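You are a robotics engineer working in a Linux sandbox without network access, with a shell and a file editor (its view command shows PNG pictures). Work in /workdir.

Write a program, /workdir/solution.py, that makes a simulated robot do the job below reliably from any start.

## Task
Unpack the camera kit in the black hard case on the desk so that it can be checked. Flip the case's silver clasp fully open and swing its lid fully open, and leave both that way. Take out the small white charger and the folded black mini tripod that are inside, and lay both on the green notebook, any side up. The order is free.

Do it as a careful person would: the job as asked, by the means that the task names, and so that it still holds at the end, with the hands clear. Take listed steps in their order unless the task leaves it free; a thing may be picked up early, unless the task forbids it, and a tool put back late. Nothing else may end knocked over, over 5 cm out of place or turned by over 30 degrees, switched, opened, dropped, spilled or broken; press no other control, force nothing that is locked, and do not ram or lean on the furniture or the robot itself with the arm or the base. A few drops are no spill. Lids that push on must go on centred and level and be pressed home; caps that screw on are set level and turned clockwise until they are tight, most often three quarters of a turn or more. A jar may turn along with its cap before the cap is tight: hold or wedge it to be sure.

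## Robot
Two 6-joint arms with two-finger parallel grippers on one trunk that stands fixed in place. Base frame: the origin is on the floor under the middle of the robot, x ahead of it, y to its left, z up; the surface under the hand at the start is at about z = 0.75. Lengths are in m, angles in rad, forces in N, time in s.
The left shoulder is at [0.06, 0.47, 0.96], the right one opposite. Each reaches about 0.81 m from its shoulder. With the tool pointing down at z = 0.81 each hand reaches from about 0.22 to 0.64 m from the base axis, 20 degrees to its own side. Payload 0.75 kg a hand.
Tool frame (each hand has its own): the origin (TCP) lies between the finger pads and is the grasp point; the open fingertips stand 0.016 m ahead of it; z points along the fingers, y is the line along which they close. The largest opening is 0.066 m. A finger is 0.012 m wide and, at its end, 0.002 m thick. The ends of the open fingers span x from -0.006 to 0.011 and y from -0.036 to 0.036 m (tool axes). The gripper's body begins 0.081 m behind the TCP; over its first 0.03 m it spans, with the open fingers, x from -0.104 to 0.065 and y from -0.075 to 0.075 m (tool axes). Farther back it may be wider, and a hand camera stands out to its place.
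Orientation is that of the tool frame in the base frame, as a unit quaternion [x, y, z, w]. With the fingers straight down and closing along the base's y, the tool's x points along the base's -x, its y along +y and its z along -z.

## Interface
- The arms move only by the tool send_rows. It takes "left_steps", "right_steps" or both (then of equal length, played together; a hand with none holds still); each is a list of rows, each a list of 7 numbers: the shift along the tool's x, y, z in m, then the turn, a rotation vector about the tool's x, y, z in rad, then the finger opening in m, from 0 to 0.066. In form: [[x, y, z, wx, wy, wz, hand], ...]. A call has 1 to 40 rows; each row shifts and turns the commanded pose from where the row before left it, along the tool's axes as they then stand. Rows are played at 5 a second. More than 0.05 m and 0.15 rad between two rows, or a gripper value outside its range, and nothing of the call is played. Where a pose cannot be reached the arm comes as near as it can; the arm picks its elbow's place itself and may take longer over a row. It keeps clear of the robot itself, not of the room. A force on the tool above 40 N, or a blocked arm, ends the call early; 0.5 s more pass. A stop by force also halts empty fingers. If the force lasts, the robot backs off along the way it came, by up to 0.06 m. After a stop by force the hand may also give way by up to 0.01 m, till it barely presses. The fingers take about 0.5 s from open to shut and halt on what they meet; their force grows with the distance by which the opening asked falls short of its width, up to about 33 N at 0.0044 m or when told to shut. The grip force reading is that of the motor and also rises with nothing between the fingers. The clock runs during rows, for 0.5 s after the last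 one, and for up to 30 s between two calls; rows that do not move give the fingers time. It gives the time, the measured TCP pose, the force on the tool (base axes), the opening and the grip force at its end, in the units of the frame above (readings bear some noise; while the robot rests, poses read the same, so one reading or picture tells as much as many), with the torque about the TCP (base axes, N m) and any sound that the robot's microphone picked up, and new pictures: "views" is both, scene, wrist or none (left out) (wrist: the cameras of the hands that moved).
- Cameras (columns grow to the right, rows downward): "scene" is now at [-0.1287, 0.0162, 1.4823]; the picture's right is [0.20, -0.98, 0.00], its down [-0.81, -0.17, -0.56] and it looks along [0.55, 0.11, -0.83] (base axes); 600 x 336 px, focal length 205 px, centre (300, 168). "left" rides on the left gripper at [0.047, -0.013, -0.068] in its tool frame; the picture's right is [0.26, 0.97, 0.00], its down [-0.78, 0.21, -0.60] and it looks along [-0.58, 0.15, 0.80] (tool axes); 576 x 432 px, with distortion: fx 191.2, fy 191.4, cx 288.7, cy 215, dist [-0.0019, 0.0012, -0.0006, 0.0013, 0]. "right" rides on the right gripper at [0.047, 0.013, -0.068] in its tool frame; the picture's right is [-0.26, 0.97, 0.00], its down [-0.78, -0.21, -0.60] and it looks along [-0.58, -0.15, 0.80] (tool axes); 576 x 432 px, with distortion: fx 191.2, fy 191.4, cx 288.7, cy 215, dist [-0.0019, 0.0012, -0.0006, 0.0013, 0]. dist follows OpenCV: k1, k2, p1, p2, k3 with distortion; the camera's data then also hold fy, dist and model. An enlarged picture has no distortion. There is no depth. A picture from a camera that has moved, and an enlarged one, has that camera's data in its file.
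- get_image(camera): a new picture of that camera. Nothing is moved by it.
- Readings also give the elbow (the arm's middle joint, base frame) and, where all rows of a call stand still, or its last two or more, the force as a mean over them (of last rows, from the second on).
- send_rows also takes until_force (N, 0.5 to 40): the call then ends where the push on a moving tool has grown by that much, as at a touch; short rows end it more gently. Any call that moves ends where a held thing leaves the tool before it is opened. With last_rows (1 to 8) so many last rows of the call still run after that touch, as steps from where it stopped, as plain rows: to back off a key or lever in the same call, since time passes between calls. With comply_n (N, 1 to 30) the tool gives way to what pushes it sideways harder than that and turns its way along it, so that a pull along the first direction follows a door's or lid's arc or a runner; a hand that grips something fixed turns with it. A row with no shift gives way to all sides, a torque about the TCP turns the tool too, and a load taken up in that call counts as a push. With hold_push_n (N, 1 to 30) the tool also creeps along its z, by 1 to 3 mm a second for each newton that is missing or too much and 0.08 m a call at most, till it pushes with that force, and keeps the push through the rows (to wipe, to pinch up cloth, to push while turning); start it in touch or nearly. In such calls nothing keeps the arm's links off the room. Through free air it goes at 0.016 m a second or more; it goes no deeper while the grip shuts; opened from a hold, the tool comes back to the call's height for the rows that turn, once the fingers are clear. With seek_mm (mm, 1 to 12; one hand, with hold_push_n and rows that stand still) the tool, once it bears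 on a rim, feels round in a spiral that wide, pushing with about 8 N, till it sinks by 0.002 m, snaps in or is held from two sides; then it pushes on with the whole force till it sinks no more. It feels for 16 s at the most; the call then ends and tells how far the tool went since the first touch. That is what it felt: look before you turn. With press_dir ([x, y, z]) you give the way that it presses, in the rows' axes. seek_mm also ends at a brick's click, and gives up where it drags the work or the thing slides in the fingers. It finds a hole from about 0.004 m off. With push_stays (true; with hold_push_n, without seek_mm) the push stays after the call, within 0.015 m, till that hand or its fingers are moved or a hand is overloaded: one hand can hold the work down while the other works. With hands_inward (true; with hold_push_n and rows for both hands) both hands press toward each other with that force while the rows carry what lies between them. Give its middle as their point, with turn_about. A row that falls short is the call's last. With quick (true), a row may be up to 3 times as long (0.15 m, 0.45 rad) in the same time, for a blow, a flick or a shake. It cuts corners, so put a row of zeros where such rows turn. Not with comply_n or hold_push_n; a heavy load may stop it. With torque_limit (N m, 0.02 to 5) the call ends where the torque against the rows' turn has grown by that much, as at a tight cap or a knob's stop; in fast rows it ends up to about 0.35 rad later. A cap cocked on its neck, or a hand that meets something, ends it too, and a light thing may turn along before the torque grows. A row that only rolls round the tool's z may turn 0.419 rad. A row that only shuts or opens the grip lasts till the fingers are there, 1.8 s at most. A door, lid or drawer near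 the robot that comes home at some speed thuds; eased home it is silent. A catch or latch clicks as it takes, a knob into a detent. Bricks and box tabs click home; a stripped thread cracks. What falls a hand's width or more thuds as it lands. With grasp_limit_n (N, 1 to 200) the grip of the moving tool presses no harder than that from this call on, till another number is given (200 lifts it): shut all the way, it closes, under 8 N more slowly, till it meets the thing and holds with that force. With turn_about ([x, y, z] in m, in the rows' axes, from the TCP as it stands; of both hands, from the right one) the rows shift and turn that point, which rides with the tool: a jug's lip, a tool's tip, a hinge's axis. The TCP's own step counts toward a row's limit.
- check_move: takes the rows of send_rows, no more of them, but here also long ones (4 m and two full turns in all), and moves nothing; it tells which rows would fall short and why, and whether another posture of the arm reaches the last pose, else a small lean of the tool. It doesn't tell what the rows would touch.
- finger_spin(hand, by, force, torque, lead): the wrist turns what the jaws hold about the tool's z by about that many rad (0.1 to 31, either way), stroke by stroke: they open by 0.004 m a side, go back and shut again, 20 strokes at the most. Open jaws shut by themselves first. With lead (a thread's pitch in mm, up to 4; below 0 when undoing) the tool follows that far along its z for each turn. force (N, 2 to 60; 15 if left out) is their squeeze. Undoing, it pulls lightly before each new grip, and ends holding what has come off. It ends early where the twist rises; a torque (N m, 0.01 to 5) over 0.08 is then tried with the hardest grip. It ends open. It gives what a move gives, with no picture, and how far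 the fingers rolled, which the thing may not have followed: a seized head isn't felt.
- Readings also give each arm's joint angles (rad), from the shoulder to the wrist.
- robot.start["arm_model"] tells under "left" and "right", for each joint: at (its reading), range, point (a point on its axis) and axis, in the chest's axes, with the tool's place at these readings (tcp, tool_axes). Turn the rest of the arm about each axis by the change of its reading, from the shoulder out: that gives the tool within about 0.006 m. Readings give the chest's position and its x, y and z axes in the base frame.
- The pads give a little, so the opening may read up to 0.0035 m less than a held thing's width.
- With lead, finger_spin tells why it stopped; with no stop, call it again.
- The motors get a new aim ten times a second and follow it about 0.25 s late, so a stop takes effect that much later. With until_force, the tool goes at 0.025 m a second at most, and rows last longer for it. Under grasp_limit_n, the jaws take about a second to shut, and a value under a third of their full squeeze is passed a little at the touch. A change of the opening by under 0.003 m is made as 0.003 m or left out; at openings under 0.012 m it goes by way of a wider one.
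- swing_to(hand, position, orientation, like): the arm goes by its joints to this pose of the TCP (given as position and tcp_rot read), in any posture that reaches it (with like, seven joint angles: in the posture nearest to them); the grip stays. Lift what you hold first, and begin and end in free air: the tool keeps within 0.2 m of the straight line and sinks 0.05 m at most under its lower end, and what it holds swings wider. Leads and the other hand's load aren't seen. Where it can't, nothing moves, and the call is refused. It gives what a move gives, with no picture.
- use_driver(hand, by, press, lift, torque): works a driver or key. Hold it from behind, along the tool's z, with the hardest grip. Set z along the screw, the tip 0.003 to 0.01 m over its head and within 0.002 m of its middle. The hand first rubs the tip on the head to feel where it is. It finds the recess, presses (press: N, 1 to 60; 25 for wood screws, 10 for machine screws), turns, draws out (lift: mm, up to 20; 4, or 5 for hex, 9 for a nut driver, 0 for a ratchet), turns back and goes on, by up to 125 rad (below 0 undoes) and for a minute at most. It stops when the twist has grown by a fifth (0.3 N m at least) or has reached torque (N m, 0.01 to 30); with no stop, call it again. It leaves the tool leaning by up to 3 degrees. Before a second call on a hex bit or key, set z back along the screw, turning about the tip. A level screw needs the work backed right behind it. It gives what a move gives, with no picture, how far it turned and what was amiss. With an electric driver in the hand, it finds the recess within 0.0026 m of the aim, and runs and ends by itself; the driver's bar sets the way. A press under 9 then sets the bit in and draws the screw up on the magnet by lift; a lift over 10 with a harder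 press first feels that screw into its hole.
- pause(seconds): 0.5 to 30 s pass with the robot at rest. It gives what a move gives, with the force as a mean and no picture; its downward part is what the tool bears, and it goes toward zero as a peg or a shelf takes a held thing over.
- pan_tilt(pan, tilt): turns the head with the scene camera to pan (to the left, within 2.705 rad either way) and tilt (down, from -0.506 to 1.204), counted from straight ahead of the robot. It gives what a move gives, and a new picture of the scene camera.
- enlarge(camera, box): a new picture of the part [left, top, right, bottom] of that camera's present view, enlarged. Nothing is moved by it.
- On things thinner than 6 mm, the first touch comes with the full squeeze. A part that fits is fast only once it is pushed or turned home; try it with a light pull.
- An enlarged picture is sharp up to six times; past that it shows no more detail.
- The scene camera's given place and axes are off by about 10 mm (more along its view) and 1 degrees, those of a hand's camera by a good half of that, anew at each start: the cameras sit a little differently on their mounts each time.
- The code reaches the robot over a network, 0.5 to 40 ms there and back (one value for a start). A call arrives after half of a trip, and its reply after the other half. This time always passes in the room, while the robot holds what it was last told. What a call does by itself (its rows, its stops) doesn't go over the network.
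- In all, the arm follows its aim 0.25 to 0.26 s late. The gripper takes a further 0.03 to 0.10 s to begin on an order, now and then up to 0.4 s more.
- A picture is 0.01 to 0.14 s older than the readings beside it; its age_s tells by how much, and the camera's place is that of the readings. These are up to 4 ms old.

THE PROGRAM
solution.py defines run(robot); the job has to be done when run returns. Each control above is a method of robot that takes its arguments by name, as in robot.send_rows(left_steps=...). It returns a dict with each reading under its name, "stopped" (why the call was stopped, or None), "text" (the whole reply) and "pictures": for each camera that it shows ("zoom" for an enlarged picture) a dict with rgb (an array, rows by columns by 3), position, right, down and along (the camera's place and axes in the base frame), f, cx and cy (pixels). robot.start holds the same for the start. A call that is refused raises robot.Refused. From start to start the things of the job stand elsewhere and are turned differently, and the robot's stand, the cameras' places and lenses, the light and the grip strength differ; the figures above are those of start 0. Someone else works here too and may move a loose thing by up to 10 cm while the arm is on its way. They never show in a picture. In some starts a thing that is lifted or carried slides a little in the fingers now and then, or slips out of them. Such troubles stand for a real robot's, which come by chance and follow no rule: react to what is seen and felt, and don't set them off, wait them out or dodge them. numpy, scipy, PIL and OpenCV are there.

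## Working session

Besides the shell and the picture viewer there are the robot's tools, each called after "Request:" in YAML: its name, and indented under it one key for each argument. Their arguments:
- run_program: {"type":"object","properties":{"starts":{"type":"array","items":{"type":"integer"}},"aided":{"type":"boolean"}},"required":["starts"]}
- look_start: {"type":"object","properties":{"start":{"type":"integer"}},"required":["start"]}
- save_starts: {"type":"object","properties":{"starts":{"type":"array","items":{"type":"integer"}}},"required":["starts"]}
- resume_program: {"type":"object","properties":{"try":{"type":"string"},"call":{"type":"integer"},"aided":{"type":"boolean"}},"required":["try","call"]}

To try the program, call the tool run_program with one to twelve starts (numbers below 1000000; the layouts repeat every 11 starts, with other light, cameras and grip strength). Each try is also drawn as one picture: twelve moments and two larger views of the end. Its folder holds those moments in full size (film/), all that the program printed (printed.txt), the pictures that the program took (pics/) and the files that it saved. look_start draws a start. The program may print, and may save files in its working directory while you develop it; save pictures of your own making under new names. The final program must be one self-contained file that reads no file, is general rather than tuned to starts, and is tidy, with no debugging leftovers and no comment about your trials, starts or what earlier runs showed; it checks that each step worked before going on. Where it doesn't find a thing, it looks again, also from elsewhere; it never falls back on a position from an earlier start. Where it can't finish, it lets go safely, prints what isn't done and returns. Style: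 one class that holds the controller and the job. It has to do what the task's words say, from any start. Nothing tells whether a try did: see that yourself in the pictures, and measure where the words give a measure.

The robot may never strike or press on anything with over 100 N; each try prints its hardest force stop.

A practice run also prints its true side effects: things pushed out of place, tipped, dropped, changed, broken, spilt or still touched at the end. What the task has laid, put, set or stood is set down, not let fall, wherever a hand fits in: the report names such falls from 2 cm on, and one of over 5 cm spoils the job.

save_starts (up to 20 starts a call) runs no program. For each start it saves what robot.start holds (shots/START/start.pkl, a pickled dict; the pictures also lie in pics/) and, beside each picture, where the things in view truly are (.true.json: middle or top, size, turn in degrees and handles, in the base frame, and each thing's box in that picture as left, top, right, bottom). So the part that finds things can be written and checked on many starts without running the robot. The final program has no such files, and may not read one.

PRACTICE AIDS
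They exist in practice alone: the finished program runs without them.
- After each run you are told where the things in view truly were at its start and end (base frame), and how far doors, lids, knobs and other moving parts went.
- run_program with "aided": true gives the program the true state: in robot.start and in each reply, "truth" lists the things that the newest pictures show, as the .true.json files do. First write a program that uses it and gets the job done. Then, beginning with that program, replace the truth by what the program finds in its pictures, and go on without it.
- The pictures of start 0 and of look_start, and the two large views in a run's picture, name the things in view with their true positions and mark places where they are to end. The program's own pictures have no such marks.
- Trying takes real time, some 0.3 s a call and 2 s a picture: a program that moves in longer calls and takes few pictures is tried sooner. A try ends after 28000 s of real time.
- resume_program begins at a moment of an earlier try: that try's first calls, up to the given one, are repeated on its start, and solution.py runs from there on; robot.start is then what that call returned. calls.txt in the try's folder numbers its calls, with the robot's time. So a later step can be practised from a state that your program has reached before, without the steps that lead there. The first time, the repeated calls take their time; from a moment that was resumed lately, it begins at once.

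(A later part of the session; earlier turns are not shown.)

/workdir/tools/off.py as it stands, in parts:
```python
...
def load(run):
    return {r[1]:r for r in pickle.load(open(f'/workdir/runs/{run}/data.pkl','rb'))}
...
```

```bash
cd /workdir; sed -n 800,1170p src/core.py
```

```text
            self.stroke("right", [self.at_case(top + [0, -0.02, 0.02], axes)])
            self.clasp = CLASP_OPEN / 2
        if not self.sight_clasp(axes):
            raise RuntimeError("the right hand does not see the case")
        self.press_clasp(axes)
        self.leave_clasp(axes)
        self.clasp = CLASP_OPEN

    def lift_lid(self, angle, push):
        """Put the right hand's lower finger under the lid's lip and raise it along its arc."""
        axes = spin(X, 60) @ DOWN
        under = np.array([0, -HALF[1], RIM - 0.005])
        middle = axes @ Y * WIDE / 2
        if not self.sight("right", under + middle + [[0.01, -0.04, 0.04], [0, -0.035, 0.004]], axes):
            raise RuntimeError("the right hand does not see the case")
        self.move("right", [self.at_case(under + middle + [0, -0.016, 0.001], axes)])
        arc = [self.at_case(HINGE + middle + spin(X, -a) @ (under - HINGE + push * Y), axes)
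               for a in np.linspace(0, angle, 12)]
        self.stroke("right", arc[:1], step=0.004)
        self.stroke("right", arc[1:])

    def fork(self, angle, back=0.0):
        """The left hand's pose with the lid's near side between its open fingers, or drawn back from it."""
        lid = spin(X, -angle)
        along = lid @ spin(Z, np.interp(angle, [45, 110], [25, 70])) @ X
        tip = HINGE + lid @ [0.028 - HALF[0], -0.135, (TOP - RIM) / 2]
        return self.at_case(tip - back * along, frame(along, lid @ Z))

    def sweep(self, start, end):
        return [self.fork(angle) for angle in np.linspace(start, end, int((end - start) / 5) + 2)]

    def take_lid(self):
        """Bring the left hand's fork over the side of the raised lid."""
        place, axes = self.fork(self.lid, back=0.085)
        self.move("left", [(place + [0, 0.06, 0.13], axes), (place, axes)])
        self.stroke("left", [self.fork(self.lid)], step=0.012)

    def open_lid(self, attempt):
        """The right hand lifts the lid; the left one takes it and swings it open while the right holds the case."""
        if not self.sight("left", [[0, 0, 0.2], [-0.03, 0, 0.16]] if self.lid < 15 else [[-0.1, -0.05, 0.3]], DOWN):
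            raise RuntimeError("the left hand does not see the case")
        self.park("left")
        if self.lid < 15:
            self.lift_lid(33, push=0.001 + 0.002 * attempt)
            if not self.track_case(self.case, 28, 0.008, 8) or self.lid < 20:
                raise RuntimeError("the lid did not come up")
            self.take_lid()
            self.stroke("left", self.sweep(self.lid, 52), step=0.01)
            self.lid = 52
            place, axes = self.pose("right")
            self.stroke("right", [(place - 0.08 * turn(Z * self.case[2]) @ Y, axes)], step=0.035)
        else:
            self.take_lid()
        start = max(self.lid, 72)
        self.stroke("left", self.sweep(self.lid, start), step=0.01)
        self.lid = max(self.lid, 66)
        axes = self.clasp_attitude()
        self.sight_clasp(axes)
        self.press_clasp(axes)
        self.stroke("left", self.sweep(start, min(119 + 3 * attempt, 125)))
        self.lid = LID_OPEN
        self.stroke("left", [self.fork(LID_OPEN), self.fork(LID_OPEN, back=0.1)], step=0.012)
        self.leave_clasp(axes)

    # ------------------------------------------------------------------ items

    def grasp_pose(self, name, spot, grasp, lean=0.0, back=0.0):
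        """The tool pose for a grasp of an item at a spot, leaning along the jaws' travel and drawn back from it."""
        axes = turn(Z * (spot[2] + grasp["quarter"] * np.pi / 2)) @ DOWN @ spin(X, lean) @ spin(Y, grasp["pitch"])
        middle = put([grasp["slide"], 0, self.size[name][2] / 2], spot)
        return middle + axes @ ((grasp["bite"] - back) * Z - TIP), axes

    def grasps(self, hand, name):
        """All grasps of an item, each with its merit: deep, upright, central and near the present attitude is best."""
        length, width, height = self.size[name]
        for quarter in range(4) if width > 0.015 else (0, 2):
            attitude = turn(Z * (self.spot[name][2] + quarter * np.pi / 2)) @ DOWN
            swing = np.linalg.norm(rotvec(attitude @ self.pose(hand)[1].T))
            half = length if quarter % 2 else width
            leans = (0,) if quarter % 2 else (0, -6, 6, -12, 12, -18, 18, -21, 21, -24, 24)
            slides = (0,) if quarter % 2 else (0, 0.012, -0.024, 0.03) if name == "tripod" else (0, -0.01, 0.01)
            gaps = np.minimum([0.004, 0.007, 0.011, 0.015], WIDE / 2 - half)
            for lean, pitch, slide, gap in product(leans, (0, -8, 8, -16, 16, -30, 30, -44, 44), slides, gaps):
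                # On the charger's ends one finger stands between the pins, where it cannot go as deep.
                bite = min(height / 2 - 0.004 - (half + gap) * abs(np.sin(np.radians(lean))), 0.002 if quarter % 2 else 0.01)
                yield (0.4 * bite - 1e-4 * (abs(lean) + abs(pitch)) - 0.1 * abs(slide) - 0.002 * swing,
                       dict(quarter=quarter, lean=lean, pitch=pitch, slide=slide, bite=bite, gap=gap,
                            opening=min(2 * (half + gap), WIDE)))

    def plan_grasp(self, hand, name):
        """The grasp in reach that joins merit with most room for the fingers."""
        spot, best, chosen = self.spot[name], -np.inf, None
        for merit, grasp in sorted(self.grasps(hand, name), key=lambda option: -option[0]):
            if merit + 0.003 + 0.5 * grasp["gap"] <= best:
                continue
            place, axes = self.grasp_pose(name, spot, grasp, grasp["lean"])
            skin = self.skin(grasp["opening"], grasp["gap"])
            room = min(self.clearance(skin @ axes.T + place, name, self.in_case(spot)), grasp["gap"],
                       (skin[skin[:, 2] < -0.07] @ axes[2]).min() + place[2] - DESK - BOOK[2])
            merit += min(room, 0.003 + 0.5 * room)
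            poses = [(place - back * axes[:, 2], axes) for back in (0.12, -0.01)]
            if room > -0.007 and merit > best and self.reaches(hand, poses):
                best, chosen = merit, grasp
        if chosen is None:
            raise RuntimeError(f"the {hand} hand cannot get at the {name}")
        return chosen

    def plan_nudge(self):
        """A spot near the held item, to drag it to, where it leaves the fingers more room."""
        hand, name, grasp = self.held
        spot, steps = self.spot[name], np.arange(-0.06, 0.061, 0.003)
        inside = self.in_case(spot)
        upright = {**grasp, "pitch": 0, "slide": 0}
        options = []
        for yaw in np.radians(np.arange(-45, 46, 15)):
            shifts = np.array(list(product(steps, steps, [0.0])))
            place, axes = self.grasp_pose(name, spot + [0, 0, yaw, 0], upright)
            feet = self.footprint(self.size[name], spot + [0, 0, yaw, 0]) + shifts[:, None]
            rooms = [self.clearance(self.skin(grasp["opening"]) @ axes.T + place + shifts[:, None], name, inside),
                     self.headroom(feet, name, inside), feet[..., 0].min(1) - self.front,
                     self.spare(hand, place + shifts) + 0.02]
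            if spot[3] == 0:
                rooms.append(outside(local(feet, self.spot["notebook"]), BOOK).min(1) + 0.008)
            merit = np.minimum(np.min(rooms, axis=0), 0.015) - 0.04 * np.linalg.norm(shifts, axis=1) - 0.005 * abs(yaw)
            options.append((merit.max(), spot + [*shifts[merit.argmax(), :2], yaw, 0]))
        spot = max(options, key=lambda option: option[0])[1]
        return np.r_[spot[:3], self.level_at(spot)]

    def plan_rest(self, desk):
        """The best spot in reach for the held item: on the notebook, or on bare desk in the other hand's reach."""
        hand, name, grasp = self.held
        book, now = self.spot["notebook"], self.pose(hand)
        spots = np.array(list(product(np.arange(0.2, 0.56, 0.01), np.arange(-0.6, 0.6, 0.01),
                                      np.radians(np.arange(0, 360, 15)), [0.0])))
        spots = spots[self.spare(hand, spots) > -0.02]
        feet = self.footprint(self.size[name], spots)
        beside = outside(local(feet, book), BOOK)
        on_book = beside.max(-1) < 0
        spots[on_book, 3] = BOOK[2]
        support = np.where(on_book, -beside.max(-1), np.minimum(desk(feet).min(-1), beside.min(-1)))
        rooms = [support, self.spare(hand, spots) + 0.02, self.headroom(feet, name, False) - 0.004]
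        heading = np.arctan2(-now[1][0, 1], now[1][1, 1]) - grasp["quarter"] * np.pi / 2
        cost = 0.02 * (1 - np.cos(spots[:, 2] - heading)) + 0.1 * np.linalg.norm(spots[:, :2] - now[0][:2], axis=1)
        other_spare = self.spare(OTHER[hand], spots)
        if hand != self.nearer(book):
            stays = on_book & bool(self.laid)
            rooms.append(np.where(stays, 1, other_spare + 0.03))
            cost += 0.3 * ~stays
        else:
            cost[~on_book] = np.inf
            if not self.laid:
                seat = np.abs(local(feet.mean(1), book)[:, :2])
                cost += 8 * np.maximum(SEAT - seat, 0).sum(1) + 3 * np.maximum(other_spare + 0.08, 0)
        cost += np.exp(-np.maximum(rooms, 0) / 0.012).sum(0)
        cost[np.min(rooms, axis=0) < 0.005] = np.inf
        for index in np.argsort(cost)[:min(np.isfinite(cost).sum(), 2000)]:
            place, axes = self.grasp_pose(name, spots[index], grasp)
            if (self.clearance(self.skin(0.05) @ axes.T + place, name, False) > 0.006
                    and self.reaches(hand, [(place + (CARRY + 0.01) * Z, axes), (place - 0.01 * Z, axes)])):
                return spots[index]
        raise RuntimeError(f"there is no room for the {name}")

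    def holds(self, hand):
        return self.grip[hand] == 0 and self.state[hand + "_opening"] > 0.001

    def look_at(self, hand, name, slid):
        """Register the hand and look for the item with its camera; returns whether the item's spot can be trusted."""
        picture, fitted = self.register(hand, slid)
        if not self.in_case(self.spot[name]):
            return self.notice(picture, name, self.spot[name])
        for item in set(ITEMS) - self.in_sight if fitted else ():
            self.notice(picture, item, None)
        return fitted

    def glance(self, hand, name):
        """How far from its spot the hand's camera shows the item now, or None if it does not show it."""
        spot, size = self.spot[name], self.size[name]
        seen = self.notice(self.hand_view(hand), name, None if self.in_case(spot) else spot, 0.11)
        change = self.spot[name] - spot
        self.spot[name], self.size[name] = spot, size
        return np.hypot(*change[:2]) if seen else None

    def pick(self, hand, name):
        """Keep looking at an item on the way down to it, and shut the fingers on it."""
        grasp, trusted = self.plan_grasp(hand, name), False
        for back, slid in ((0.17, 0.008), (0.11, 0.001)):
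            pose = self.grasp_pose(name, self.spot[name], grasp, grasp["lean"], back)
            if back > 0.13 and not self.reaches(hand, [pose]):
                continue
            self.move(hand, [pose])
            self.set_grip(hand, WIDE)
            trusted |= self.look_at(hand, name, slid)
            grasp = self.plan_grasp(hand, name)
        if not trusted:
            raise RuntimeError(f"the {hand} hand does not see the {name}")
        self.set_grip(hand, grasp["opening"])
        poses = [self.grasp_pose(name, self.spot[name], grasp, grasp["lean"], back)
                 for back in (0.1, self.size[name][2] + 0.002, 0)]
        self.move(hand, poses[:2], step=0.012)
        if (self.glance(hand, name) or 0) > 0.02:
            raise RuntimeError(f"the {name} has moved")
        self.stroke(hand, poses[2:], step=0.005)
        off, short = self.glance(hand, name), (poses[2][0] - self.pose(hand)[0]) @ poses[2][1][:, 2]
        if short > 0.009 if off is None else off > 0.02:
            raise RuntimeError(f"the {name} is not between the fingers")
        self.laid.discard(name)
        self.set_grip(hand, 0)
        if not self.holds(hand):
            self.set_grip(hand, grasp["opening"])
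            raise RuntimeError(f"the fingers missed the {name}")
        self.held = hand, name, grasp

    def firm(self):
        """Whether the held item is gripped well enough to be carried, and free to be lifted."""
        hand, name, grasp = self.held
        spot, width = self.spot[name], grasp["opening"] - 2 * grasp["gap"]
        return (abs(grasp["lean"]) <= 6 and abs(grasp["pitch"]) < 20 and abs(grasp["slide"]) < 0.02
                and abs(self.state[hand + "_opening"] - width) < 0.008
                and self.headroom(self.footprint(self.size[name], spot), name, self.in_case(spot)) > 0.002)

    def carry(self, spot):
        """Bring the held item over a spot, high enough to clear the case."""
        hand, name, grasp = self.held
        place, axes = self.grasp_pose(name, spot, grasp)
        self.move(hand, [(place + CARRY * Z, axes)], step=0.02)
        if not self.holds(hand):
            raise RuntimeError(f"the {name} slipped out")

    def set_down(self, spot, hover=0.02):
        """Bring the held item over a spot, lower it until it presses lightly, open the fingers and rise."""
        hand, name, grasp = self.held
        place, axes = self.grasp_pose(name, spot, grasp)
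        self.move(hand, [(place + hover * Z, axes)], step=0.004 + 0.4 * hover)
        self.stroke(hand, [(place - 0.25 * hover * Z, axes)], step=0.004)
        if not self.holds(hand):
            raise RuntimeError(f"the {name} slipped out")
        self.set_grip(hand, min(self.state[hand + "_opening"] + 0.014, WIDE))
        self.held, self.spot[name] = None, spot
        self.stroke(hand, [self.grasp_pose(name, spot, grasp, back=0.03), (place + 0.1 * Z, axes)], step=0.012)

    def notebook_moved(self):
        """Look again at the notebook and at what is on it; returns whether any of them is somewhere else."""
        before = dict(self.spot)
        for name in ("notebook", *self.laid):
            self.spy(name, self.spot[name])
        return any(np.linalg.norm(self.spot[name][:2] - spot[:2]) > 0.008
                   or abs(np.sin(self.spot[name][2] - spot[2])) * self.size[name][0] > 0.012 for name, spot in before.items())

    def unpack(self, name):
        """Take an item from where it is to the notebook, or to where the other hand can take it on."""
        desk = self.map_desk()
        if name not in self.in_sight:
            self.hunt(name)
        hand = self.nearer(self.spot["notebook"])
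        if self.spare(hand, self.spot[name]) < (0.02 if self.in_case(self.spot[name]) else -0.04):
            hand = OTHER[hand]
        self.park(OTHER[hand])
        self.pick(hand, name)
        for _ in range(2):
            if not self.firm():
                self.set_down(self.plan_nudge(), hover=0.004)
                self.pick(hand, name)
        grasp = self.held[2]
        self.stroke(hand, [self.grasp_pose(name, self.spot[name], grasp, grasp["lean"], back=0.03)], step=0.006)
        self.carry(self.spot[name])
        for _ in range(3):
            rest = self.plan_rest(desk)
            self.carry(rest)
            if not self.notebook_moved():
                break
        if rest[3] > 0:
            self.register(hand, 0.012, "notebook")
        self.set_down(rest)
        if rest[3] > 0 and (self.laid or hand == self.nearer(self.spot["notebook"])):
            self.laid.add(name)

    # -------------------------------------------------------------------- job

    def attempt(self, action, *arguments):
        """Carry out an action; returns whether it went through, and prints why if not."""
        try:
            action(*arguments)
        except (RuntimeError, self.robot.Refused) as trouble:
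            print(f"{action.__name__}: {trouble}")
            return False
        return True

    def put_back(self):
        """Set the held item down where it was taken from; if it has left the fingers, note where it fell."""
        hand, name, grasp = self.held
        place, axes = self.pose(hand)
        if not self.holds(hand):
            self.held, self.spot[name] = None, np.array([*place[:2], 0, 0])
            return
        home = self.grasp_pose(name, self.spot[name], grasp)[0]
        if np.linalg.norm((home - place)[:2]) > 0.03:
            self.stroke(hand, [(np.r_[place[:2], home[2] + CARRY], axes)], step=0.015)
            self.carry(self.spot[name])
        self.set_down(self.spot[name])

    def draw_back(self, hand):
        place, axes = self.pose(hand)
        poses = [[(place - back * axes[:, 2], axes)] for back in (0.09, 0.06, 0.03)]
        if place[2] < 1.03:
            self.stroke(hand, next((pose for pose in poses if self.reaches(hand, pose)), []), step=0.015)

    def let_go(self):
        """After a trouble: put back what is held, draw both hands clear and drop the correction of their poses."""
        for _ in range(4):
            if self.held:
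                self.attempt(self.put_back)
        self.held = None
        for hand in HANDS:
            if hand not in self.parked:
                self.attempt(self.draw_back, hand)
                self.forget(hand)

    def prepare(self, hand):
        """Park a hand and calibrate its camera, against another background if need be."""
        self.park(hand)
        for yaw in (0, 40, -40):
            if yaw:
                self.move(hand, [(PARK[hand], spin(Z, yaw) @ DOWN)])
            if self.calibrate(hand):
                return
        raise RuntimeError(f"the {hand} camera does not see its fingers")

    def inspect(self):
        """With both hands clear, look at everything and note what is left to do."""
        for hand in HANDS:
            self.park(hand)
        self.find_case()
        self.measure_clasp()
        self.find_notebook()
        self.in_sight = {name for name in ITEMS if name in self.spot and self.spot[name][3] != FLOOR
                         and self.spy(name, self.spot[name])}
        self.laid -= {name for name in self.in_sight if self.room_on_notebook(name, self.spot[name]) < 0}
        done = {"clasp": self.clasp >= CLASP_OPEN - 12, "lid": self.lid >= LID_OPEN - 7,
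                **{name: name in self.laid & self.in_sight for name in ITEMS}}
        self.undone = [step for step in done if not done[step]]

    def work(self):
        """Do the steps that are undone and ready, putting off one that keeps failing, until all have had their tries."""
        for hand in HANDS:
            self.prepare(hand)
        tries, failures = dict.fromkeys(TRIES, 0), dict.fromkeys(TRIES, 0)
        while True:
            self.inspect()
            ready = {"clasp": True, "lid": self.clasp > 60, **dict.fromkeys(ITEMS, self.lid > 100)}
            steps = [step for step in self.undone if ready[step] and tries[step] < TRIES[step]]
            if not steps:
                return
            step = min(steps, key=lambda step: failures[step] // 3)
            action = {"clasp": self.open_clasp, "lid": self.open_lid}.get(step, self.unpack)
            if not self.attempt(action, step if step in ITEMS else tries[step]):
                failures[step] += 1
                self.let_go()
            tries[step] += 1

    def run(self):
        for _ in range(3):
            if self.attempt(self.work):
                break
            self.let_go()
        print("not done: " + ", ".join(self.undone) if self.undone else "done")


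def run(robot):
    Unpacker(robot).run()
```

```bash
cd /workdir; cat src/dev.py; cat tools/sum.py; cat /tmp/g1.py; cat tools/off.py
```

```text
import pickle, sys, traceback
np.set_printoptions(suppress=True, linewidth=200, precision=1)
CHAOS = 0
LOG = open('log.txt', 'w')


def log(*a):
    print(*a, file=LOG, flush=True)


class Tap:
    def __init__(self, robot):
        self.r, self.truth = robot, None

    def __getattr__(self, k):
        v = getattr(self.r, k)
        if k not in ('get_image', 'enlarge'):
            return v

        def call(**a):
            reply = v(**a)
            self.truth = reply.get('truth')
            return reply
        return call


class Dev(Unpacker):
    n = 0
    keep = []

    def tell(self, what):
        if 'truth' not in self.robot.start:
            log('##', what, 't', self.state['time'])
            return
        r = self.robot.enlarge(camera='scene', box=[0, 0, 600, 336])
        t = {t['name']: t for t in r.get('truth', [])}
        log('##', what, 't', self.state['time'], [(k[-7:], v.get('now'), v['centre'], v.get('yaw'), v.get('tilt')) for k, v in t.items() if 'case' in k or 'char' in k or 'mini' in k or 'note' in k])
        return t

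    def draw(self, picture, parts, name):
        im = (255 * (picture['rgb'] / 255) ** 0.7).astype(np.uint8)
        pts, nor = self.outline(picture, parts)
        for u, v in self.project(picture, pts):
            cv2.circle(im, (int(round(u)), int(round(v))), 0, (0, 255, 255), -1)
        Dev.n += 1
        cv2.putText(im, f'{Dev.n} {name}', (4, 28), 0, 0.5, (255, 255, 0))
        cv2.imwrite(f'v{Dev.n:03d}.jpg', im[..., ::-1])

    def fit(self, picture, name, shape, doubt):
        x, d, share = super().fit(picture, name, shape, doubt)
        who = sys._getframe(1).f_code.co_name
        if who == 'refine':
            self.out.append('%.2f' % share)
        else:
            log(f'  v{Dev.n+1:03d}', who, 'x', x * 1000, 'sd', np.sqrt(np.diag(d)) * 1000, 'share %.2f' % share)
            self.draw(picture, shape(x), f'{who} {share:.2f}')
        return x, d, share

    def match(self, *a):
        r = super().match(*a)
        self.out.append('m%.2f' % r.max())
        return r

    def notice(self, picture, name, around, reach=0.14):
        self.out = []
        self.keep.append(('notice', Dev.n + 1, picture, name, around, reach, self.case.copy(), self.lid, self.clasp, dict(self.spot), self.robot.truth))
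        ok = super().notice(picture, name, around, reach)
        s = self.spot.get(name)
        log(f'  v{Dev.n+1:03d} notice', sys._getframe(1 + (sys._getframe(1).f_code.co_name == 'spy')).f_code.co_name, name, 'inside' if around is None else '', ok and (s * [1000, 1000, 57.3, 1000]), 'h%d' % (self.size[name][2] * 1000), ' '.join(self.out[:9]))
        self.draw(picture, [put(p, s) for p in self.thing_parts(name, self.size[name])] if ok else self.case_parts(self.lid), f'{name} {ok}')
        return ok

    def register(self, hand, slid=0.001, name='case'):
        p = super().register(hand, slid, name)
        log('   ', hand, 'shift', self.shift[hand] * 1000, 'twist', np.degrees(rotvec(self.twist[hand])))
        return p

    def report(self, hand, poses, who):
        p, R = self.pose(hand)
        s = [l for l in self.state['text'].split('\n') if 'sound' in l or 'hear' in l]
        log('  ', who, hand, 'err', (p - poses[-1][0]) * 1000, 'F', self.state[hand + '_force'], 'open', self.state[hand + '_opening'], 'q', self.joints(hand)[[3, 5, 6]], s or '')

    def move(self, hand, poses, step=0.035):
        super().move(hand, poses, step)
        self.report(hand, poses, 'move ' + sys._getframe(1).f_code.co_name)

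    def stroke(self, hand, poses, step=0.008):
        super().stroke(hand, poses, step)
        who = sys._getframe(1).f_code.co_name
        if who != 'move' and poses:
            self.report(hand, poses, 'stroke ' + who)

    def drive(self, hand, path, rest=2):
        try:
            super().drive(hand, path, rest)
        except RuntimeError:
            log('STOP', self.state['text'][:500])
            raise
        extra = [l for l in self.state['text'].split('\n') if 'reach' in l or 'sound' in l or 'hear' in l or 'short' in l]
        if extra:
            log('TEXT', extra)

    def plan_grasp(self, hand, name):
        g = super().plan_grasp(hand, name)
        if g:
            place, axes = self.grasp_pose(name, self.spot[name], g, g['lean'])
            log('  grasp', hand, {k: round(float(v), 4) for k, v in g.items()}, 'clear %.4f' % self.clearance(self.skin(g['opening']) @ axes.T + place, name, self.in_case(self.spot[name])))
        return g

    def glance(self, hand, name):
        off = super().glance(hand, name)
        log('  GLANCE', name, 'in' if self.in_case(self.spot[name]) else 'out', off and round(off * 1000, 1), ' '.join(self.out[:2]))
        return off

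    def plan_nudge(self):
        s = super().plan_nudge()
        log('  nudge', s * [1000, 1000, 57.3, 1000], 'rel case', local(put([0, 0, 0], s), self.case) * 1000)
        return s

    def plan_rest(self, desk):
        hand, name, grasp = self.held
        s = super().plan_rest(desk)
        log('  rest', hand, s * [1000, 1000, 57.3, 1000], 'front %.3f' % self.front, 'book %.3f desk %.3f spare %.3f %.3f' % (self.room_on_notebook(name, s), desk(self.footprint(self.size[name], s)).min(), self.spare('left', s), self.spare('right', s)))
        return s

    def pick(self, hand, name):
        super().pick(hand, name)
        log('  picked', name, self.state[hand + '_opening'], self.state[hand + '_gripper_force'], 'firm', self.firm())

    drops = 0

    def carry(self, spot):
        if CHAOS and self.drops < CHAOS:
            if not hasattr(self, 'rng'):
                self.rng = np.random.default_rng(int(self.robot.start['pictures']['scene']['rgb'].sum()))
            if self.rng.random() < 0.3:
                hand, name, grasp = self.held
                self.drops += 1
                place, axes = self.grasp_pose(name, spot, grasp)
                now, now_axes = self.pose(hand)
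                part = self.rng.uniform(0.1, 1)
                tilt = turn(self.rng.normal(size=3) * 0.15)
                pose = now + part * (place + CARRY * Z - now), tilt @ turn(part * rotvec(axes @ now_axes.T)) @ now_axes
                if self.reaches(hand, [pose]):
                    self.stroke(hand, [pose], step=0.02)
                log('CHAOS drop', name, self.pose(hand)[0] * 1000)
                self.set_grip(hand, min(self.state[hand + '_opening'] + 0.008, WIDE))
                self.set_grip(hand, 0)
                raise RuntimeError('chaos drop')
        super().carry(spot)

    def attempt(self, action, *arguments):
        def logged(*a):
            try:
                action(*a)
            except Exception as e:
                log('TROUBLE', action.__name__, repr(e)[:200], [f.name for f in traceback.extract_tb(e.__traceback__)][1:])
                raise
        logged.__name__ = action.__name__
        return super().attempt(logged, *arguments)

    def inspect(self):
        super().inspect()
        log('inspect', self.undone, 'case', self.case * [1000, 1000, 57.3, 0], 'lid %.1f' % self.lid, 'clasp', self.clasp,
            {n: round(float(self.room_on_notebook(n, self.spot[n])), 3) for n in self.in_sight})
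        self.tell('inspect')

    def run(self):
        try:
            super().run()
        except Exception:
            log(traceback.format_exc())
            print(traceback.format_exc()[-400:])
        finally:
            pickle.dump(self.keep, open('data.pkl', 'wb'))


def run(robot):
    Dev(Tap(robot)).run()
import sys,re,glob,numpy as np
for d in sorted(glob.glob(f'/workdir/runs/{sys.argv[1]}_start*'),key=lambda d:int(d.split('start')[1])):
    L=open(d+'/log.txt').read().split('\n')
    F=[(np.linalg.norm(eval(m.group(1))),l.split()[1]) for l in L for m in [re.search(r' F (\[.*?\])',l)] if m]
    ins=[l for l in L if l.startswith('inspect')]
    low=[l.split()[0]+':'+l.split()[1][:3]+l.split()[-1] for l in L if re.search(r'v\d+ (register|track_case|calibrate).*share (0\.[0-5]\d)',l)]
    miss=[l.split()[0]+':'+l.split()[2]+':'+l.split()[3][:4] for l in L if ' notice ' in l and 'False' in l]
    print(d.split('/')[-1],len(ins),'maxF %.0f %s'%max(F),ins[-1][8:] if ins else '','\n   low',' '.join(low),'| miss',' '.join(miss))
    for l in L:
        if l.startswith('TROUBLE') or 'Error' in l: print('    ',l[:230])
import sys,time; sys.path.insert(0,'/workdir/tools')
from off import *
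def show(u,hand,name,tag):
    t=time.time()
    try:
        g=u.plan_grasp(hand,name); p,a=u.grasp_pose(name,u.spot[name],g,g['lean'])
        u.held=hand,name,g
        n=u.plan_nudge(); u.held=None
        print(tag,{k:round(float(v),4) for k,v in g.items()},'clear %.4f'%u.clearance(u.skin(g['opening'])@a.T+p,name,u.in_case(u.spot[name])),'nudge',np.round(local(put([0,0,0],n),u.case)*1000),round(np.degrees(n[2]-u.spot[name][2])),'%.1fs'%(time.time()-t))
    except RuntimeError as e: print(tag,e,'%.1fs'%(time.time()-t))
def at(u,x,y,yaw,level): return np.array([*put([x,y,0],u.case)[:2],np.radians(yaw)+u.case[2],level])
u=unit(); u.case=np.array([0.366,0.15,-0.05,0]); u.lid=115; u.clasp=100; u.front=0.22
for h in HANDS: u.goal[h]=u.inverse(h,PARK[h],DOWN,u.arm[h]['at'])
u.spot={'notebook':np.array([0.33,-0.22,0,0])}
u.spot['charger']=at(u,-0.025,0.01,90,FLOOR); u.spot['tripod']=at(u,0.031,-0.02,90,FLOOR)
show(u,'left','charger','c0')
for v in (1,2):
    u.size['charger']=SIZES['charger'][v]
    for yaw in (0,90): u.spot['charger']=at(u,-0.03,0.01,yaw,FLOOR); show(u,'left','charger',f'c v{v} {yaw}')
u.size['charger']=SIZES['charger'][0]
u.spot['charger']=at(u,-0.033,0.066,90,FLOOR); show(u,'left','charger','corner')
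u.spot['charger']=at(u,-0.033,-0.052,90,FLOOR); show(u,'left','charger','corner2')
del u.spot['charger']
show(u,'left','tripod','t0')
u.spot['tripod']=at(u,0.04,-0.02,90,FLOOR); show(u,'left','tripod','t wall')
u.spot['tripod']=at(u,0.0,0,55,FLOOR); show(u,'left','tripod','t diag')
u.spot['tripod']=at(u,-0.035,-0.135,-32,0); show(u,'right','tripod','t 20')
u.spot['tripod']=at(u,0,-0.11,0,0); show(u,'right','tripod','t under')
del u.spot['tripod']
for x,y,yaw in ((0.01,-0.121,112),(0,-0.114,0),(0.02,-0.114,0),(0.02,-0.117,90),(0.03,-0.123,45),(-0.08,-0.17,110)):
    u.spot['charger']=at(u,x,y,yaw,0); show(u,'right','charger',f'c {x} {y} {yaw}')
import sys, pickle, numpy as np, cv2
sys.path.insert(0,'/workdir/src')
import importlib, core
from core import *
class Rb: start=pickle.load(open('/workdir/shots/1/start.pkl','rb'))
def unit(cls=None):
    return (cls or Unpacker)(Rb)
def load(run):
    return {r[1]:r for r in pickle.load(open(f'/workdir/runs/{run}/data.pkl','rb'))}
def setup(u,r):
    _,n,pic,name,around,reach,case,lid,clasp,spot=r[:10]
    u.case,u.lid,u.clasp,u.spot=case.copy(),lid,clasp,dict(spot)
    return pic,name,around,reach
def crop(u,pic,point,half=70,scale=4,parts=None,gamma=0.6,text=''):
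    im=(255*(pic['rgb']/255)**gamma).astype(np.uint8)
    c=u.project(pic,point)
    M=np.array([[scale,0,scale*(half-c[0])],[0,scale,scale*(half-c[1])]],np.float32)
    out=cv2.warpAffine(im,M,(2*half*scale,2*half*scale),flags=cv2.INTER_CUBIC)
    if parts is not None:
        pts,_=u.outline(pic,parts)
        for p in u.project(pic,pts):
            q=M@[p[0],p[1],1]
            cv2.circle(out,(int(q[0]),int(q[1])),1,(0,255,255),-1)
    cv2.putText(out,text,(4,16),0,0.5,(255,255,0))
    return out
def sheet(ims,cols,path='/workdir/viz/m.png'):
    while len(ims)%cols: ims.append(np.zeros_like(ims[0]))
    cv2.imwrite(path,np.vstack([np.hstack(ims[i:i+cols]) for i in range(0,len(ims),cols)])[...,::-1])
```

```bash
cd /workdir; cp src/core.py tools/core6.py; python tools/sum.py 022 | cut -c1-260; grep -n "grasp right\|rest \|STOP\|TEXT" runs/022_start40/log.txt | cut -c1-330 | head -50
```

```text
022_start35 11 maxF 29 carry [] case [338.2 103.8  -1.1   0. ] lid 113.9 clasp 98 {'charger': 0.018, 'tripod': 0.024} 
   low v004:tra0.58 v011:tra0.55 v053:reg0.00 v055:reg0.00 v063:reg0.00 v065:reg0.00 v119:reg0.00 v121:reg0.00 | miss v037:inspect:char v091:inspect:trip v099:glance:trip
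     TROUBLE unpack RuntimeError('chaos drop') ['unpack', 'carry']
     TROUBLE unpack RuntimeError('chaos drop') ['unpack', 'carry']
     TROUBLE unpack RuntimeError('chaos drop') ['unpack', 'carry']
     TROUBLE unpack RuntimeError('chaos drop') ['unpack', 'carry']
022_start36 9 maxF 27 carry [] case [373.  139.9  -2.2   0. ] lid 114.1 clasp 102 {'charger': 0.02, 'tripod': 0.022} 
   low  | miss v078:inspect:trip v103:notebook_moved:char
     TROUBLE unpack RuntimeError('the charger has moved') ['unpack', 'pick', 'pick']
     TROUBLE unpack RuntimeError('chaos drop') ['unpack', 'carry']
022_start38 10 maxF 32 carry [] case [407.8 168.2   2.    0. ] lid 114.5 clasp 100 {'charger': 0.032, 'tripod': 0.025} 
   low v061:reg0.00 v063:reg0.00 v093:reg0.00 v104:reg0.56 v106:reg0.14 | miss v066:glance:char v078:glance:trip v084:glance:trip
     TROUBLE unpack RuntimeError('the charger has moved') ['unpack', 'pick', 'pick']
     TROUBLE unpack RuntimeError('chaos drop') ['unpack', 'carry']
     TROUBLE unpack RuntimeError('chaos drop') ['unpack', 'carry']
022_start40 20 maxF 39 pick ['tripod'] case [366.3 110.9  -1.8   0. ] lid 114.1 clasp 102 {'tripod': -0.302, 'charger': 0.026} 
   low v004:tra0.59 v011:tra0.58 v098:reg0.58 v198:reg0.57 v231:reg0.58 | miss v037:inspect:char v051:inspect:char v065:inspect:char
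     TROUBLE unpack RuntimeError('chaos drop') ['unpack', 'carry']
     TROUBLE unpack RuntimeError('chaos drop') ['unpack', 'carry']
     TROUBLE unpack RuntimeError('chaos drop') ['unpack', 'carry']
     TROUBLE unpack RuntimeError('chaos drop') ['unpack', 'carry']
     TROUBLE unpack RuntimeError('the fingers missed the tripod') ['unpack', 'pick', 'pick']
     TROUBLE unpack RuntimeError('the fingers missed the tripod') ['unpack', 'pick', 'pick']
     TROUBLE unpack RuntimeError('the left hand was stopped: stopped in row 4 (left hand): the force on the tool passed its limit at 40 N (the readings are from after the stop); the commanded pose is now the measured one ['unpack', 'ca
     TROUBLE unpack RuntimeError('the left hand was stopped: stopped in row 4 (left hand): the force on the tool passed its limit at 40 N (the readings are from after the stop); the commanded pose is now the measured one ['unpack', 'ca
     TROUBLE unpack RuntimeError('the fingers missed the tripod') ['unpack', 'pick', 'pick']
     TROUBLE unpack RuntimeError('the fingers missed the tripod') ['unpack', 'pick', 'pick']
     TROUBLE unpack RuntimeError('the fingers missed the tripod') ['unpack', 'pick', 'pick']
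     TROUBLE unpack RuntimeError('the fingers missed the tripod') ['unpack', 'pick', 'pick']
     TROUBLE unpack RuntimeError('the fingers missed the tripod') ['unpack', 'pick', 'pick']
     TROUBLE unpack RuntimeError('the fingers missed the tripod') ['unpack', 'pick', 'pick']
     TROUBLE unpack RuntimeError('the fingers missed the tripod') ['unpack', 'pick', 'pick']
022_start43 7 maxF 24 carry [] case [392.  158.5   1.    0. ] lid 115.8 clasp 100 {'tripod': 0.017, 'charger': 0.027} 
   low v040:reg0.00 v042:reg0.00 v050:reg0.00 v052:reg0.00 | miss 
     TROUBLE unpack RuntimeError('chaos drop') ['unpack', 'carry']
230:  rest left [260. -50.  90.   0.] front 0.220 book -0.226 desk 0.032 spare 0.029 0.128
242:  grasp right {'quarter': 2.0, 'lean': -12.0, 'pitch': -16.0, 'slide': 0.012, 'bite': 0.0029, 'gap': 0.015, 'opening': 0.054} clear 0.0151
247:  grasp right {'quarter': 2.0, 'lean': -6.0, 'pitch': -16.0, 'slide': 0.03, 'bite': 0.0057, 'gap': 0.015, 'opening': 0.054} clear 0.0142
252:  grasp right {'quarter': 2.0, 'lean': -12.0, 'pitch': -30.0, 'slide': 0.012, 'bite': 0.0029, 'gap': 0.015, 'opening': 0.054} clear 0.0158
253:TEXT ["right hand out of reach, approached as far as the arm can: row 13 (row 13: the arm would meet the robot's body; short by 0.018 m and 0.017 rad)"]
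254:TEXT ["right hand out of reach, approached as far as the arm can: row 1 (row 1: the arm would meet the robot's body; short by 0.033 m and 0.035 rad)"]
258:TEXT ["right hand out of reach, approached as far as the arm can: row 2 (row 2: the arm would meet the robot's body; short by 0.005 m and 0.0 rad)"]
263:TEXT ['right hand out of reach, approached as far as the arm can: row 8 (row 8: the arm is stretched; short by 0.008 m and 0.0 rad)']
272:  grasp right {'quarter': 2.0, 'lean': -6.0, 'pitch': -8.0, 'slide': 0.03, 'bite': 0.0057, 'gap': 0.015, 'opening': 0.054} clear 0.0148
277:  grasp right {'quarter': 2.0, 'lean': -6.0, 'pitch': -16.0, 'slide': 0.03, 'bite': 0.0057, 'gap': 0.015, 'opening': 0.054} clear 0.0142
282:  grasp right {'quarter': 2.0, 'lean': -12.0, 'pitch': -30.0, 'slide': 0.012, 'bite': 0.0029, 'gap': 0.015, 'opening': 0.054} clear 0.0157
283:TEXT ["right hand out of reach, approached as far as the arm can: row 13 (row 13: the arm would meet the robot's body; short by 0.024 m and 0.035 rad)"]
284:TEXT ["right hand out of reach, approached as far as the arm can: row 1 (row 1: the arm would meet the robot's body; short by 0.019 m and 0.0 rad)"]
285:TEXT ["right hand out of reach, approached as far as the arm can: row 1 (row 1: the arm would meet the robot's body; short by 0.016 m and 0.0 rad)"]
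289:TEXT ["right hand out of reach, approached as far as the arm can: row 1 (row 1: the arm would meet the robot's body; short by 0.005 m and 0.0 rad)"]
294:TEXT ['right hand out of reach, approached as far as the arm can: row 7 (row 7: joint 2 at its end (1 is at the shoulder); short by 0.008 m and 0.0 rad)']
349:  rest left [280. -70.  75.   0.] front 0.220 book -0.169 desk 0.039 spare 0.005 0.139
350:STOP time: 501.0
402:  rest left [280. -70.  75.   0.] front 0.220 book -0.169 desk 0.039 spare 0.004 0.139
403:STOP time: 562.4
455:  rest left [280. -70.  75.   0.] front 0.220 book -0.169 desk 0.039 spare 0.004 0.139
469:  grasp right {'quarter': 0.0, 'lean': 0.0, 'pitch': 0.0, 'slide': 0.0, 'bite': 0.008, 'gap': 0.015, 'opening': 0.066} clear 0.0220
474:  grasp right {'quarter': 0.0, 'lean': 0.0, 'pitch': 0.0, 'slide': 0.0, 'bite': 0.008, 'gap': 0.015, 'opening': 0.066} clear 0.0220
479:  grasp right {'quarter': 0.0, 'lean': 0.0, 'pitch': 0.0, 'slide': 0.0, 'bite': 0.008, 'gap': 0.015, 'opening': 0.066} clear 0.0220
489:  rest right [ 260. -310.  120.   13.] front 0.220 book 0.025 desk 0.000 spare -0.218 0.338
505:  grasp right {'quarter': 2.0, 'lean': -12.0, 'pitch': -16.0, 'slide': 0.012, 'bite': 0.0029, 'gap': 0.015, 'opening': 0.054} clear 0.0150
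510:  grasp right {'quarter': 2.0, 'lean': -6.0, 'pitch': -16.0, 'slide': 0.03, 'bite': 0.0057, 'gap': 0.015, 'opening': 0.054} clear 0.0139
515:  grasp right {'quarter': 2.0, 'lean': -6.0, 'pitch': -16.0, 'slide': 0.03, 'bite': 0.0057, 'gap': 0.015, 'opening': 0.054} clear 0.0126
516:TEXT ["right hand out of reach, approached as far as the arm can: row 6 (row 6: the arm would meet the robot's body; short by 0.005 m and 0.0 rad)"]
517:TEXT ["right hand out of reach, approached as far as the arm can: row 1 (row 1: the arm would meet the robot's body; short by 0.008 m and 0.0 rad)"]
518:TEXT ["right hand out of reach, approached as far as the arm can: row 1 (row 1: the arm would meet the robot's body; short by 0.008 m and 0.0 rad)"]
522:TEXT ["right hand out of reach, approached as far as the arm can: row 1 (row 1: the arm would meet the robot's body; short by 0.004 m and 0.0 rad)"]
527:TEXT ['right hand out of reach, approached as far as the arm can: row 9 (row 9: the arm is stretched; short by 0.004 m and 0.0 rad)']
537:  grasp right {'quarter': 2.0, 'lean': -12.0, 'pitch': -16.0, 'slide': 0.012, 'bite': 0.0029, 'gap': 0.015, 'opening': 0.054} clear 0.0150
542:  grasp right {'quarter': 2.0, 'lean': -6.0, 'pitch': -16.0, 'slide': 0.03, 'bite': 0.0057, 'gap': 0.015, 'opening': 0.054} clear 0.0137
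547:  grasp right {'quarter': 2.0, 'lean': -6.0, 'pitch': -16.0, 'slide': 0.03, 'bite': 0.0057, 'gap': 0.015, 'opening': 0.054} clear 0.0124
548:TEXT ["right hand out of reach, approached as far as the arm can: row 8 (row 8: the arm would meet the robot's body; short by 0.007 m and 0.0 rad)"]
552:TEXT ["right hand out of reach, approached as far as the arm can: row 1 (row 1: the arm would meet the robot's body; short by 0.009 m and 0.017 rad)"]
566:  grasp right {'quarter': 2.0, 'lean': -12.0, 'pitch': -16.0, 'slide': 0.012, 'bite': 0.0029, 'gap': 0.015, 'opening': 0.054} clear 0.0151
571:  grasp right {'quarter': 2.0, 'lean': -6.0, 'pitch': -16.0, 'slide': 0.03, 'bite': 0.0057, 'gap': 0.015, 'opening': 0.054} clear 0.0138
576:  grasp right {'quarter': 2.0, 'lean': -6.0, 'pitch': -16.0, 'slide': 0.03, 'bite': 0.0057, 'gap': 0.015, 'opening': 0.054} clear 0.0124
577:TEXT ["right hand out of reach, approached as far as the arm can: row 8 (row 8: the arm would meet the robot's body; short by 0.011 m and 0.0 rad)"]
578:TEXT ["right hand out of reach, approached as far as the arm can: row 1 (row 1: the arm would meet the robot's body; short by 0.01 m and 0.0 rad)"]
579:TEXT ["right hand out of reach, approached as far as the arm can: row 1 (row 1: the arm would meet the robot's body; short by 0.006 m and 0.0 rad)"]
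583:TEXT ["right hand out of reach, approached as far as the arm can: row 1 (row 1: the arm would meet the robot's body; short by 0.005 m and 0.0 rad)"]
588:TEXT ['right hand out of reach, approached as far as the arm can: row 9 (row 9: the arm is stretched; short by 0.008 m and 0.0 rad)']
598:  grasp right {'quarter': 2.0, 'lean': -6.0, 'pitch': -8.0, 'slide': 0.03, 'bite': 0.0057, 'gap': 0.015, 'opening': 0.054} clear 0.0144
603:  grasp right {'quarter': 2.0, 'lean': -6.0, 'pitch': -16.0, 'slide': 0.03, 'bite': 0.0057, 'gap': 0.015, 'opening': 0.054} clear 0.0137
608:  grasp right {'quarter': 2.0, 'lean': -12.0, 'pitch': -30.0, 'slide': 0.012, 'bite': 0.0029, 'gap': 0.015, 'opening': 0.054} clear 0.0153
609:TEXT ["right hand out of reach, approached as far as the arm can: row 13 (row 13: the arm would meet the robot's body; short by 0.01 m and 0.017 rad)"]
```

```bash
cd /workdir; for d in runs/01[5-9]_* runs/02[0-2]_*; do n=$(grep -c "out of reach, appro" $d/log.txt); [ $n -gt 0 ] && echo $d $n $(grep -A1 "out of reach, appro" $d/log.txt | grep -v TEXT | grep -v '^--' | awk '{print $1,$2,$3}' | sort | uniq -c | tr '\n' ';') ; done; cat runs/023*/printed.txt | head -30; python - <<'E'
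import pickle
s=pickle.load(open('/workdir/shots/1/start.pkl','rb'))
for h in ('left','right'):
    print(h, s['arm_model'][h]['range'], s['arm_model'][h]['point'])
E
```

```text
runs/018_start17 1 1 stroke draw_back right;
runs/018_start5 1 1 move carry left;
runs/020_start23 3 3 stroke draw_back right;
runs/022_start35 1 1 move carry left;
runs/022_start38 1 1 move pick right;
runs/022_start40 40 9 move pick right; 8 stroke draw_back right; 9 stroke pick right;
{'stopped': None, 'text': 'every row is in reach', 'every row is in reach': ''}
{'stopped': None, 'text': "right hand would fall short: row 1, 2 (row 1: the arm can't take that pose from this posture; short by 0.012 m and 0.0 rad; no clear posture reaches the last pose from here)", 'right hand would fall short': "row 1, 2 (row 1: the arm can't take that pose from this posture; short by 0.012 m and 0.0 rad; no clear posture reaches the last pose from here)"}
{'stopped': None, 'text': 'right hand would fall short: row 1 (row 1: joint 5 at its end (1 is at the shoulder); short by 0.487 m and 0.0 rad; no clear posture reaches the last pose from here)', 'right hand would fall short': 'row 1 (row 1: joint 5 at its end (1 is at the shoulder); short by 0.487 m and 0.0 rad; no clear posture reaches the last pose from here)'}
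left [[-3.05433, 3.05433], [-1.81514, 1.22173], [0.0, 0.0], [0.03491, 3.10669], [-3.05433, 3.05433], [-1.8326, 2.19911], [-3.05433, 3.05433]] [[0.06, 0.47, -0.048], [0.06, 0.47, 0.0], [0.06, 0.47, 0.0], [0.0983, 0.4258, 0.3002], [0.2261, 0.2782, 0.3433], [0.29, 0.2044, 0.3649], [0.2891, 0.2051, 0.2601]]
right [[-3.05433, 3.05433], [-1.81514, 1.22173], [0.0, 0.0], [0.03491, 3.10669], [-3.05433, 3.05433], [-1.8326, 2.19911], [-3.05433, 3.05433]] [[0.06, -0.47, -0.0481], [0.06, -0.47, 0.0], [0.06, -0.47, 0.0], [0.1589, -0.2882, 0.2252], [0.2438, -0.1322, 0.3172], [0.2862, -0.0542, 0.3632], [0.2855, -0.0555, 0.2585]]grep: runs/019_start5/log.txt: No such file or directory
bash: [: -gt: unary operator expected
```

```bash
cd /workdir; grep -h "rest left" runs/01[5-8]_*/log.txt runs/02[0-2]_*/log.txt | awk '{print $(NF-1)}' | sort -n | uniq -c | tr '\n' ';' | tr -s ' '; echo; grep -h "rest left" runs/01[5-8]_*/log.txt runs/02[0-2]_*/log.txt | awk '$(NF-1)<0.022' | sort | uniq | cut -c1-140; python - <<'E'
import re,glob,numpy as np
R=[]
for f in glob.glob('/workdir/runs/01[5-8]_*/log.txt')+glob.glob('/workdir/runs/02[0-2]_*/log.txt'):
    for l in open(f):
        m=re.search(r'(move|stroke) (\w+) (\w+) err .* F (\[.*?\]) open .* q \[\s*(\S+)',l)
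        if m: R.append((m.group(2),m.group(3),np.linalg.norm(eval(m.group(4))),float(m.group(5))))
import collections
D=collections.defaultdict(list)
for a,h,F,q in R: D[a,h].append((F,q))
for k,v in sorted(D.items()):
    v=np.array(v); print(k,len(v),'F max %.0f p90 %.0f'%(v[:,0].max(),np.percentile(v[:,0],90)),'q3 min %.1f p10 %.1f'%(v[:,1].min(),np.percentile(v[:,1],10)))
E
```

```text
 2 0.004; 1 0.005; 1 0.009; 1 0.010; 1 0.014; 2 0.016; 1 0.017; 2 0.021; 1 0.022; 3 0.024; 2 0.026; 2 0.027; 4 0.029; 2 0.030; 5 0.031; 1 0.033; 2 0.034; 1 0.035; 1 0.036; 3 0.037; 3 0.039; 1 0.040; 1 0.044; 1 0.046; 2 0.047; 1 0.048; 1 0.049; 1 0.051; 2 0.054; 1 0.063; 3 0.065; 1 0.066; 1 0.071; 2 0.075; 1 0.076; 1 0.079; 1 0.086; 2 0.087; 1 0.088; 1 0.089; 1 0.091;
  rest left [240. -60.  90.   0.] front 0.196 book -0.189 desk 0.032 spare 0.017 0.147
  rest left [240. -60. 270.   0.] front 0.196 book -0.189 desk 0.032 spare 0.016 0.147
  rest left [250. -60.  90.   0.] front 0.208 book -0.220 desk 0.034 spare 0.021 0.135
  rest left [250. -60. 105.   0.] front 0.196 book -0.153 desk 0.035 spare 0.016 0.134
  rest left [280. -70.  75.   0.] front 0.220 book -0.169 desk 0.039 spare 0.004 0.139
  rest left [280. -70.  75.   0.] front 0.220 book -0.169 desk 0.039 spare 0.005 0.139
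  rest left [290. -60.  90.   0.] front 0.228 book -0.179 desk 0.044 spare 0.021 0.131
  rest left [290. -60. 345.   0.] front 0.204 book -0.069 desk 0.027 spare 0.010 0.126
  rest left [290. -60. 345.   0.] front 0.204 book -0.070 desk 0.027 spare 0.009 0.126
  rest left [310. -60.  60.  13.] front 0.240 book 0.024 desk 0.000 spare 0.014 0.127
('carry', 'left') 88 F max 36 p90 26 q3 min 0.2 p10 0.6
('carry', 'right') 75 F max 32 p90 21 q3 min 0.5 p10 1.1
('draw_back', 'left') 38 F max 34 p90 33 q3 min 0.6 p10 0.6
('draw_back', 'right') 38 F max 36 p90 32 q3 min 0.2 p10 0.2
('hunt', 'left') 391 F max 38 p90 21 q3 min 0.7 p10 0.9
('hunt', 'right') 62 F max 35 p90 30 q3 min 0.6 p10 0.7
('leave_clasp', 'right') 67 F max 23 p90 23 q3 min 1.2 p10 1.3
('let_go', 'left') 35 F max 35 p90 29 q3 min 0.4 p10 0.7
('lift_lid', 'right') 96 F max 22 p90 19 q3 min 1.1 p10 1.3
('open_clasp', 'right') 96 F max 25 p90 21 q3 min 1.1 p10 1.2
('open_lid', 'left') 150 F max 20 p90 18 q3 min 1.4 p10 1.7
('open_lid', 'right') 32 F max 21 p90 21 q3 min 1.4 p10 1.5
('park', 'left') 170 F max 23 p90 19 q3 min 1.1 p10 1.2
('park', 'right') 161 F max 24 p90 21 q3 min 1.1 p10 1.3
('pick', 'left') 528 F max 32 p90 20 q3 min 0.7 p10 1.2
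('pick', 'right') 297 F max 39 p90 24 q3 min 0.3 p10 0.8
('press_clasp', 'right') 134 F max 24 p90 20 q3 min 1.0 p10 1.2
('put_back', 'left') 2 F max 36 p90 33 q3 min 0.5 p10 0.5
('set_down', 'left') 285 F max 35 p90 20 q3 min 0.3 p10 0.7
('set_down', 'right') 165 F max 36 p90 20 q3 min 1.4 p10 1.7
('sight', 'left') 64 F max 22 p90 20 q3 min 1.2 p10 1.2
('sight', 'right') 262 F max 24 p90 21 q3 min 1.1 p10 1.3
('take_lid', 'left') 42 F max 21 p90 20 q3 min 1.4 p10 1.4
('unpack', 'left') 121 F max 35 p90 22 q3 min 0.5 p10 0.8
('unpack', 'right') 117 F max 28 p90 20 q3 min 0.6 p10 1.2
```

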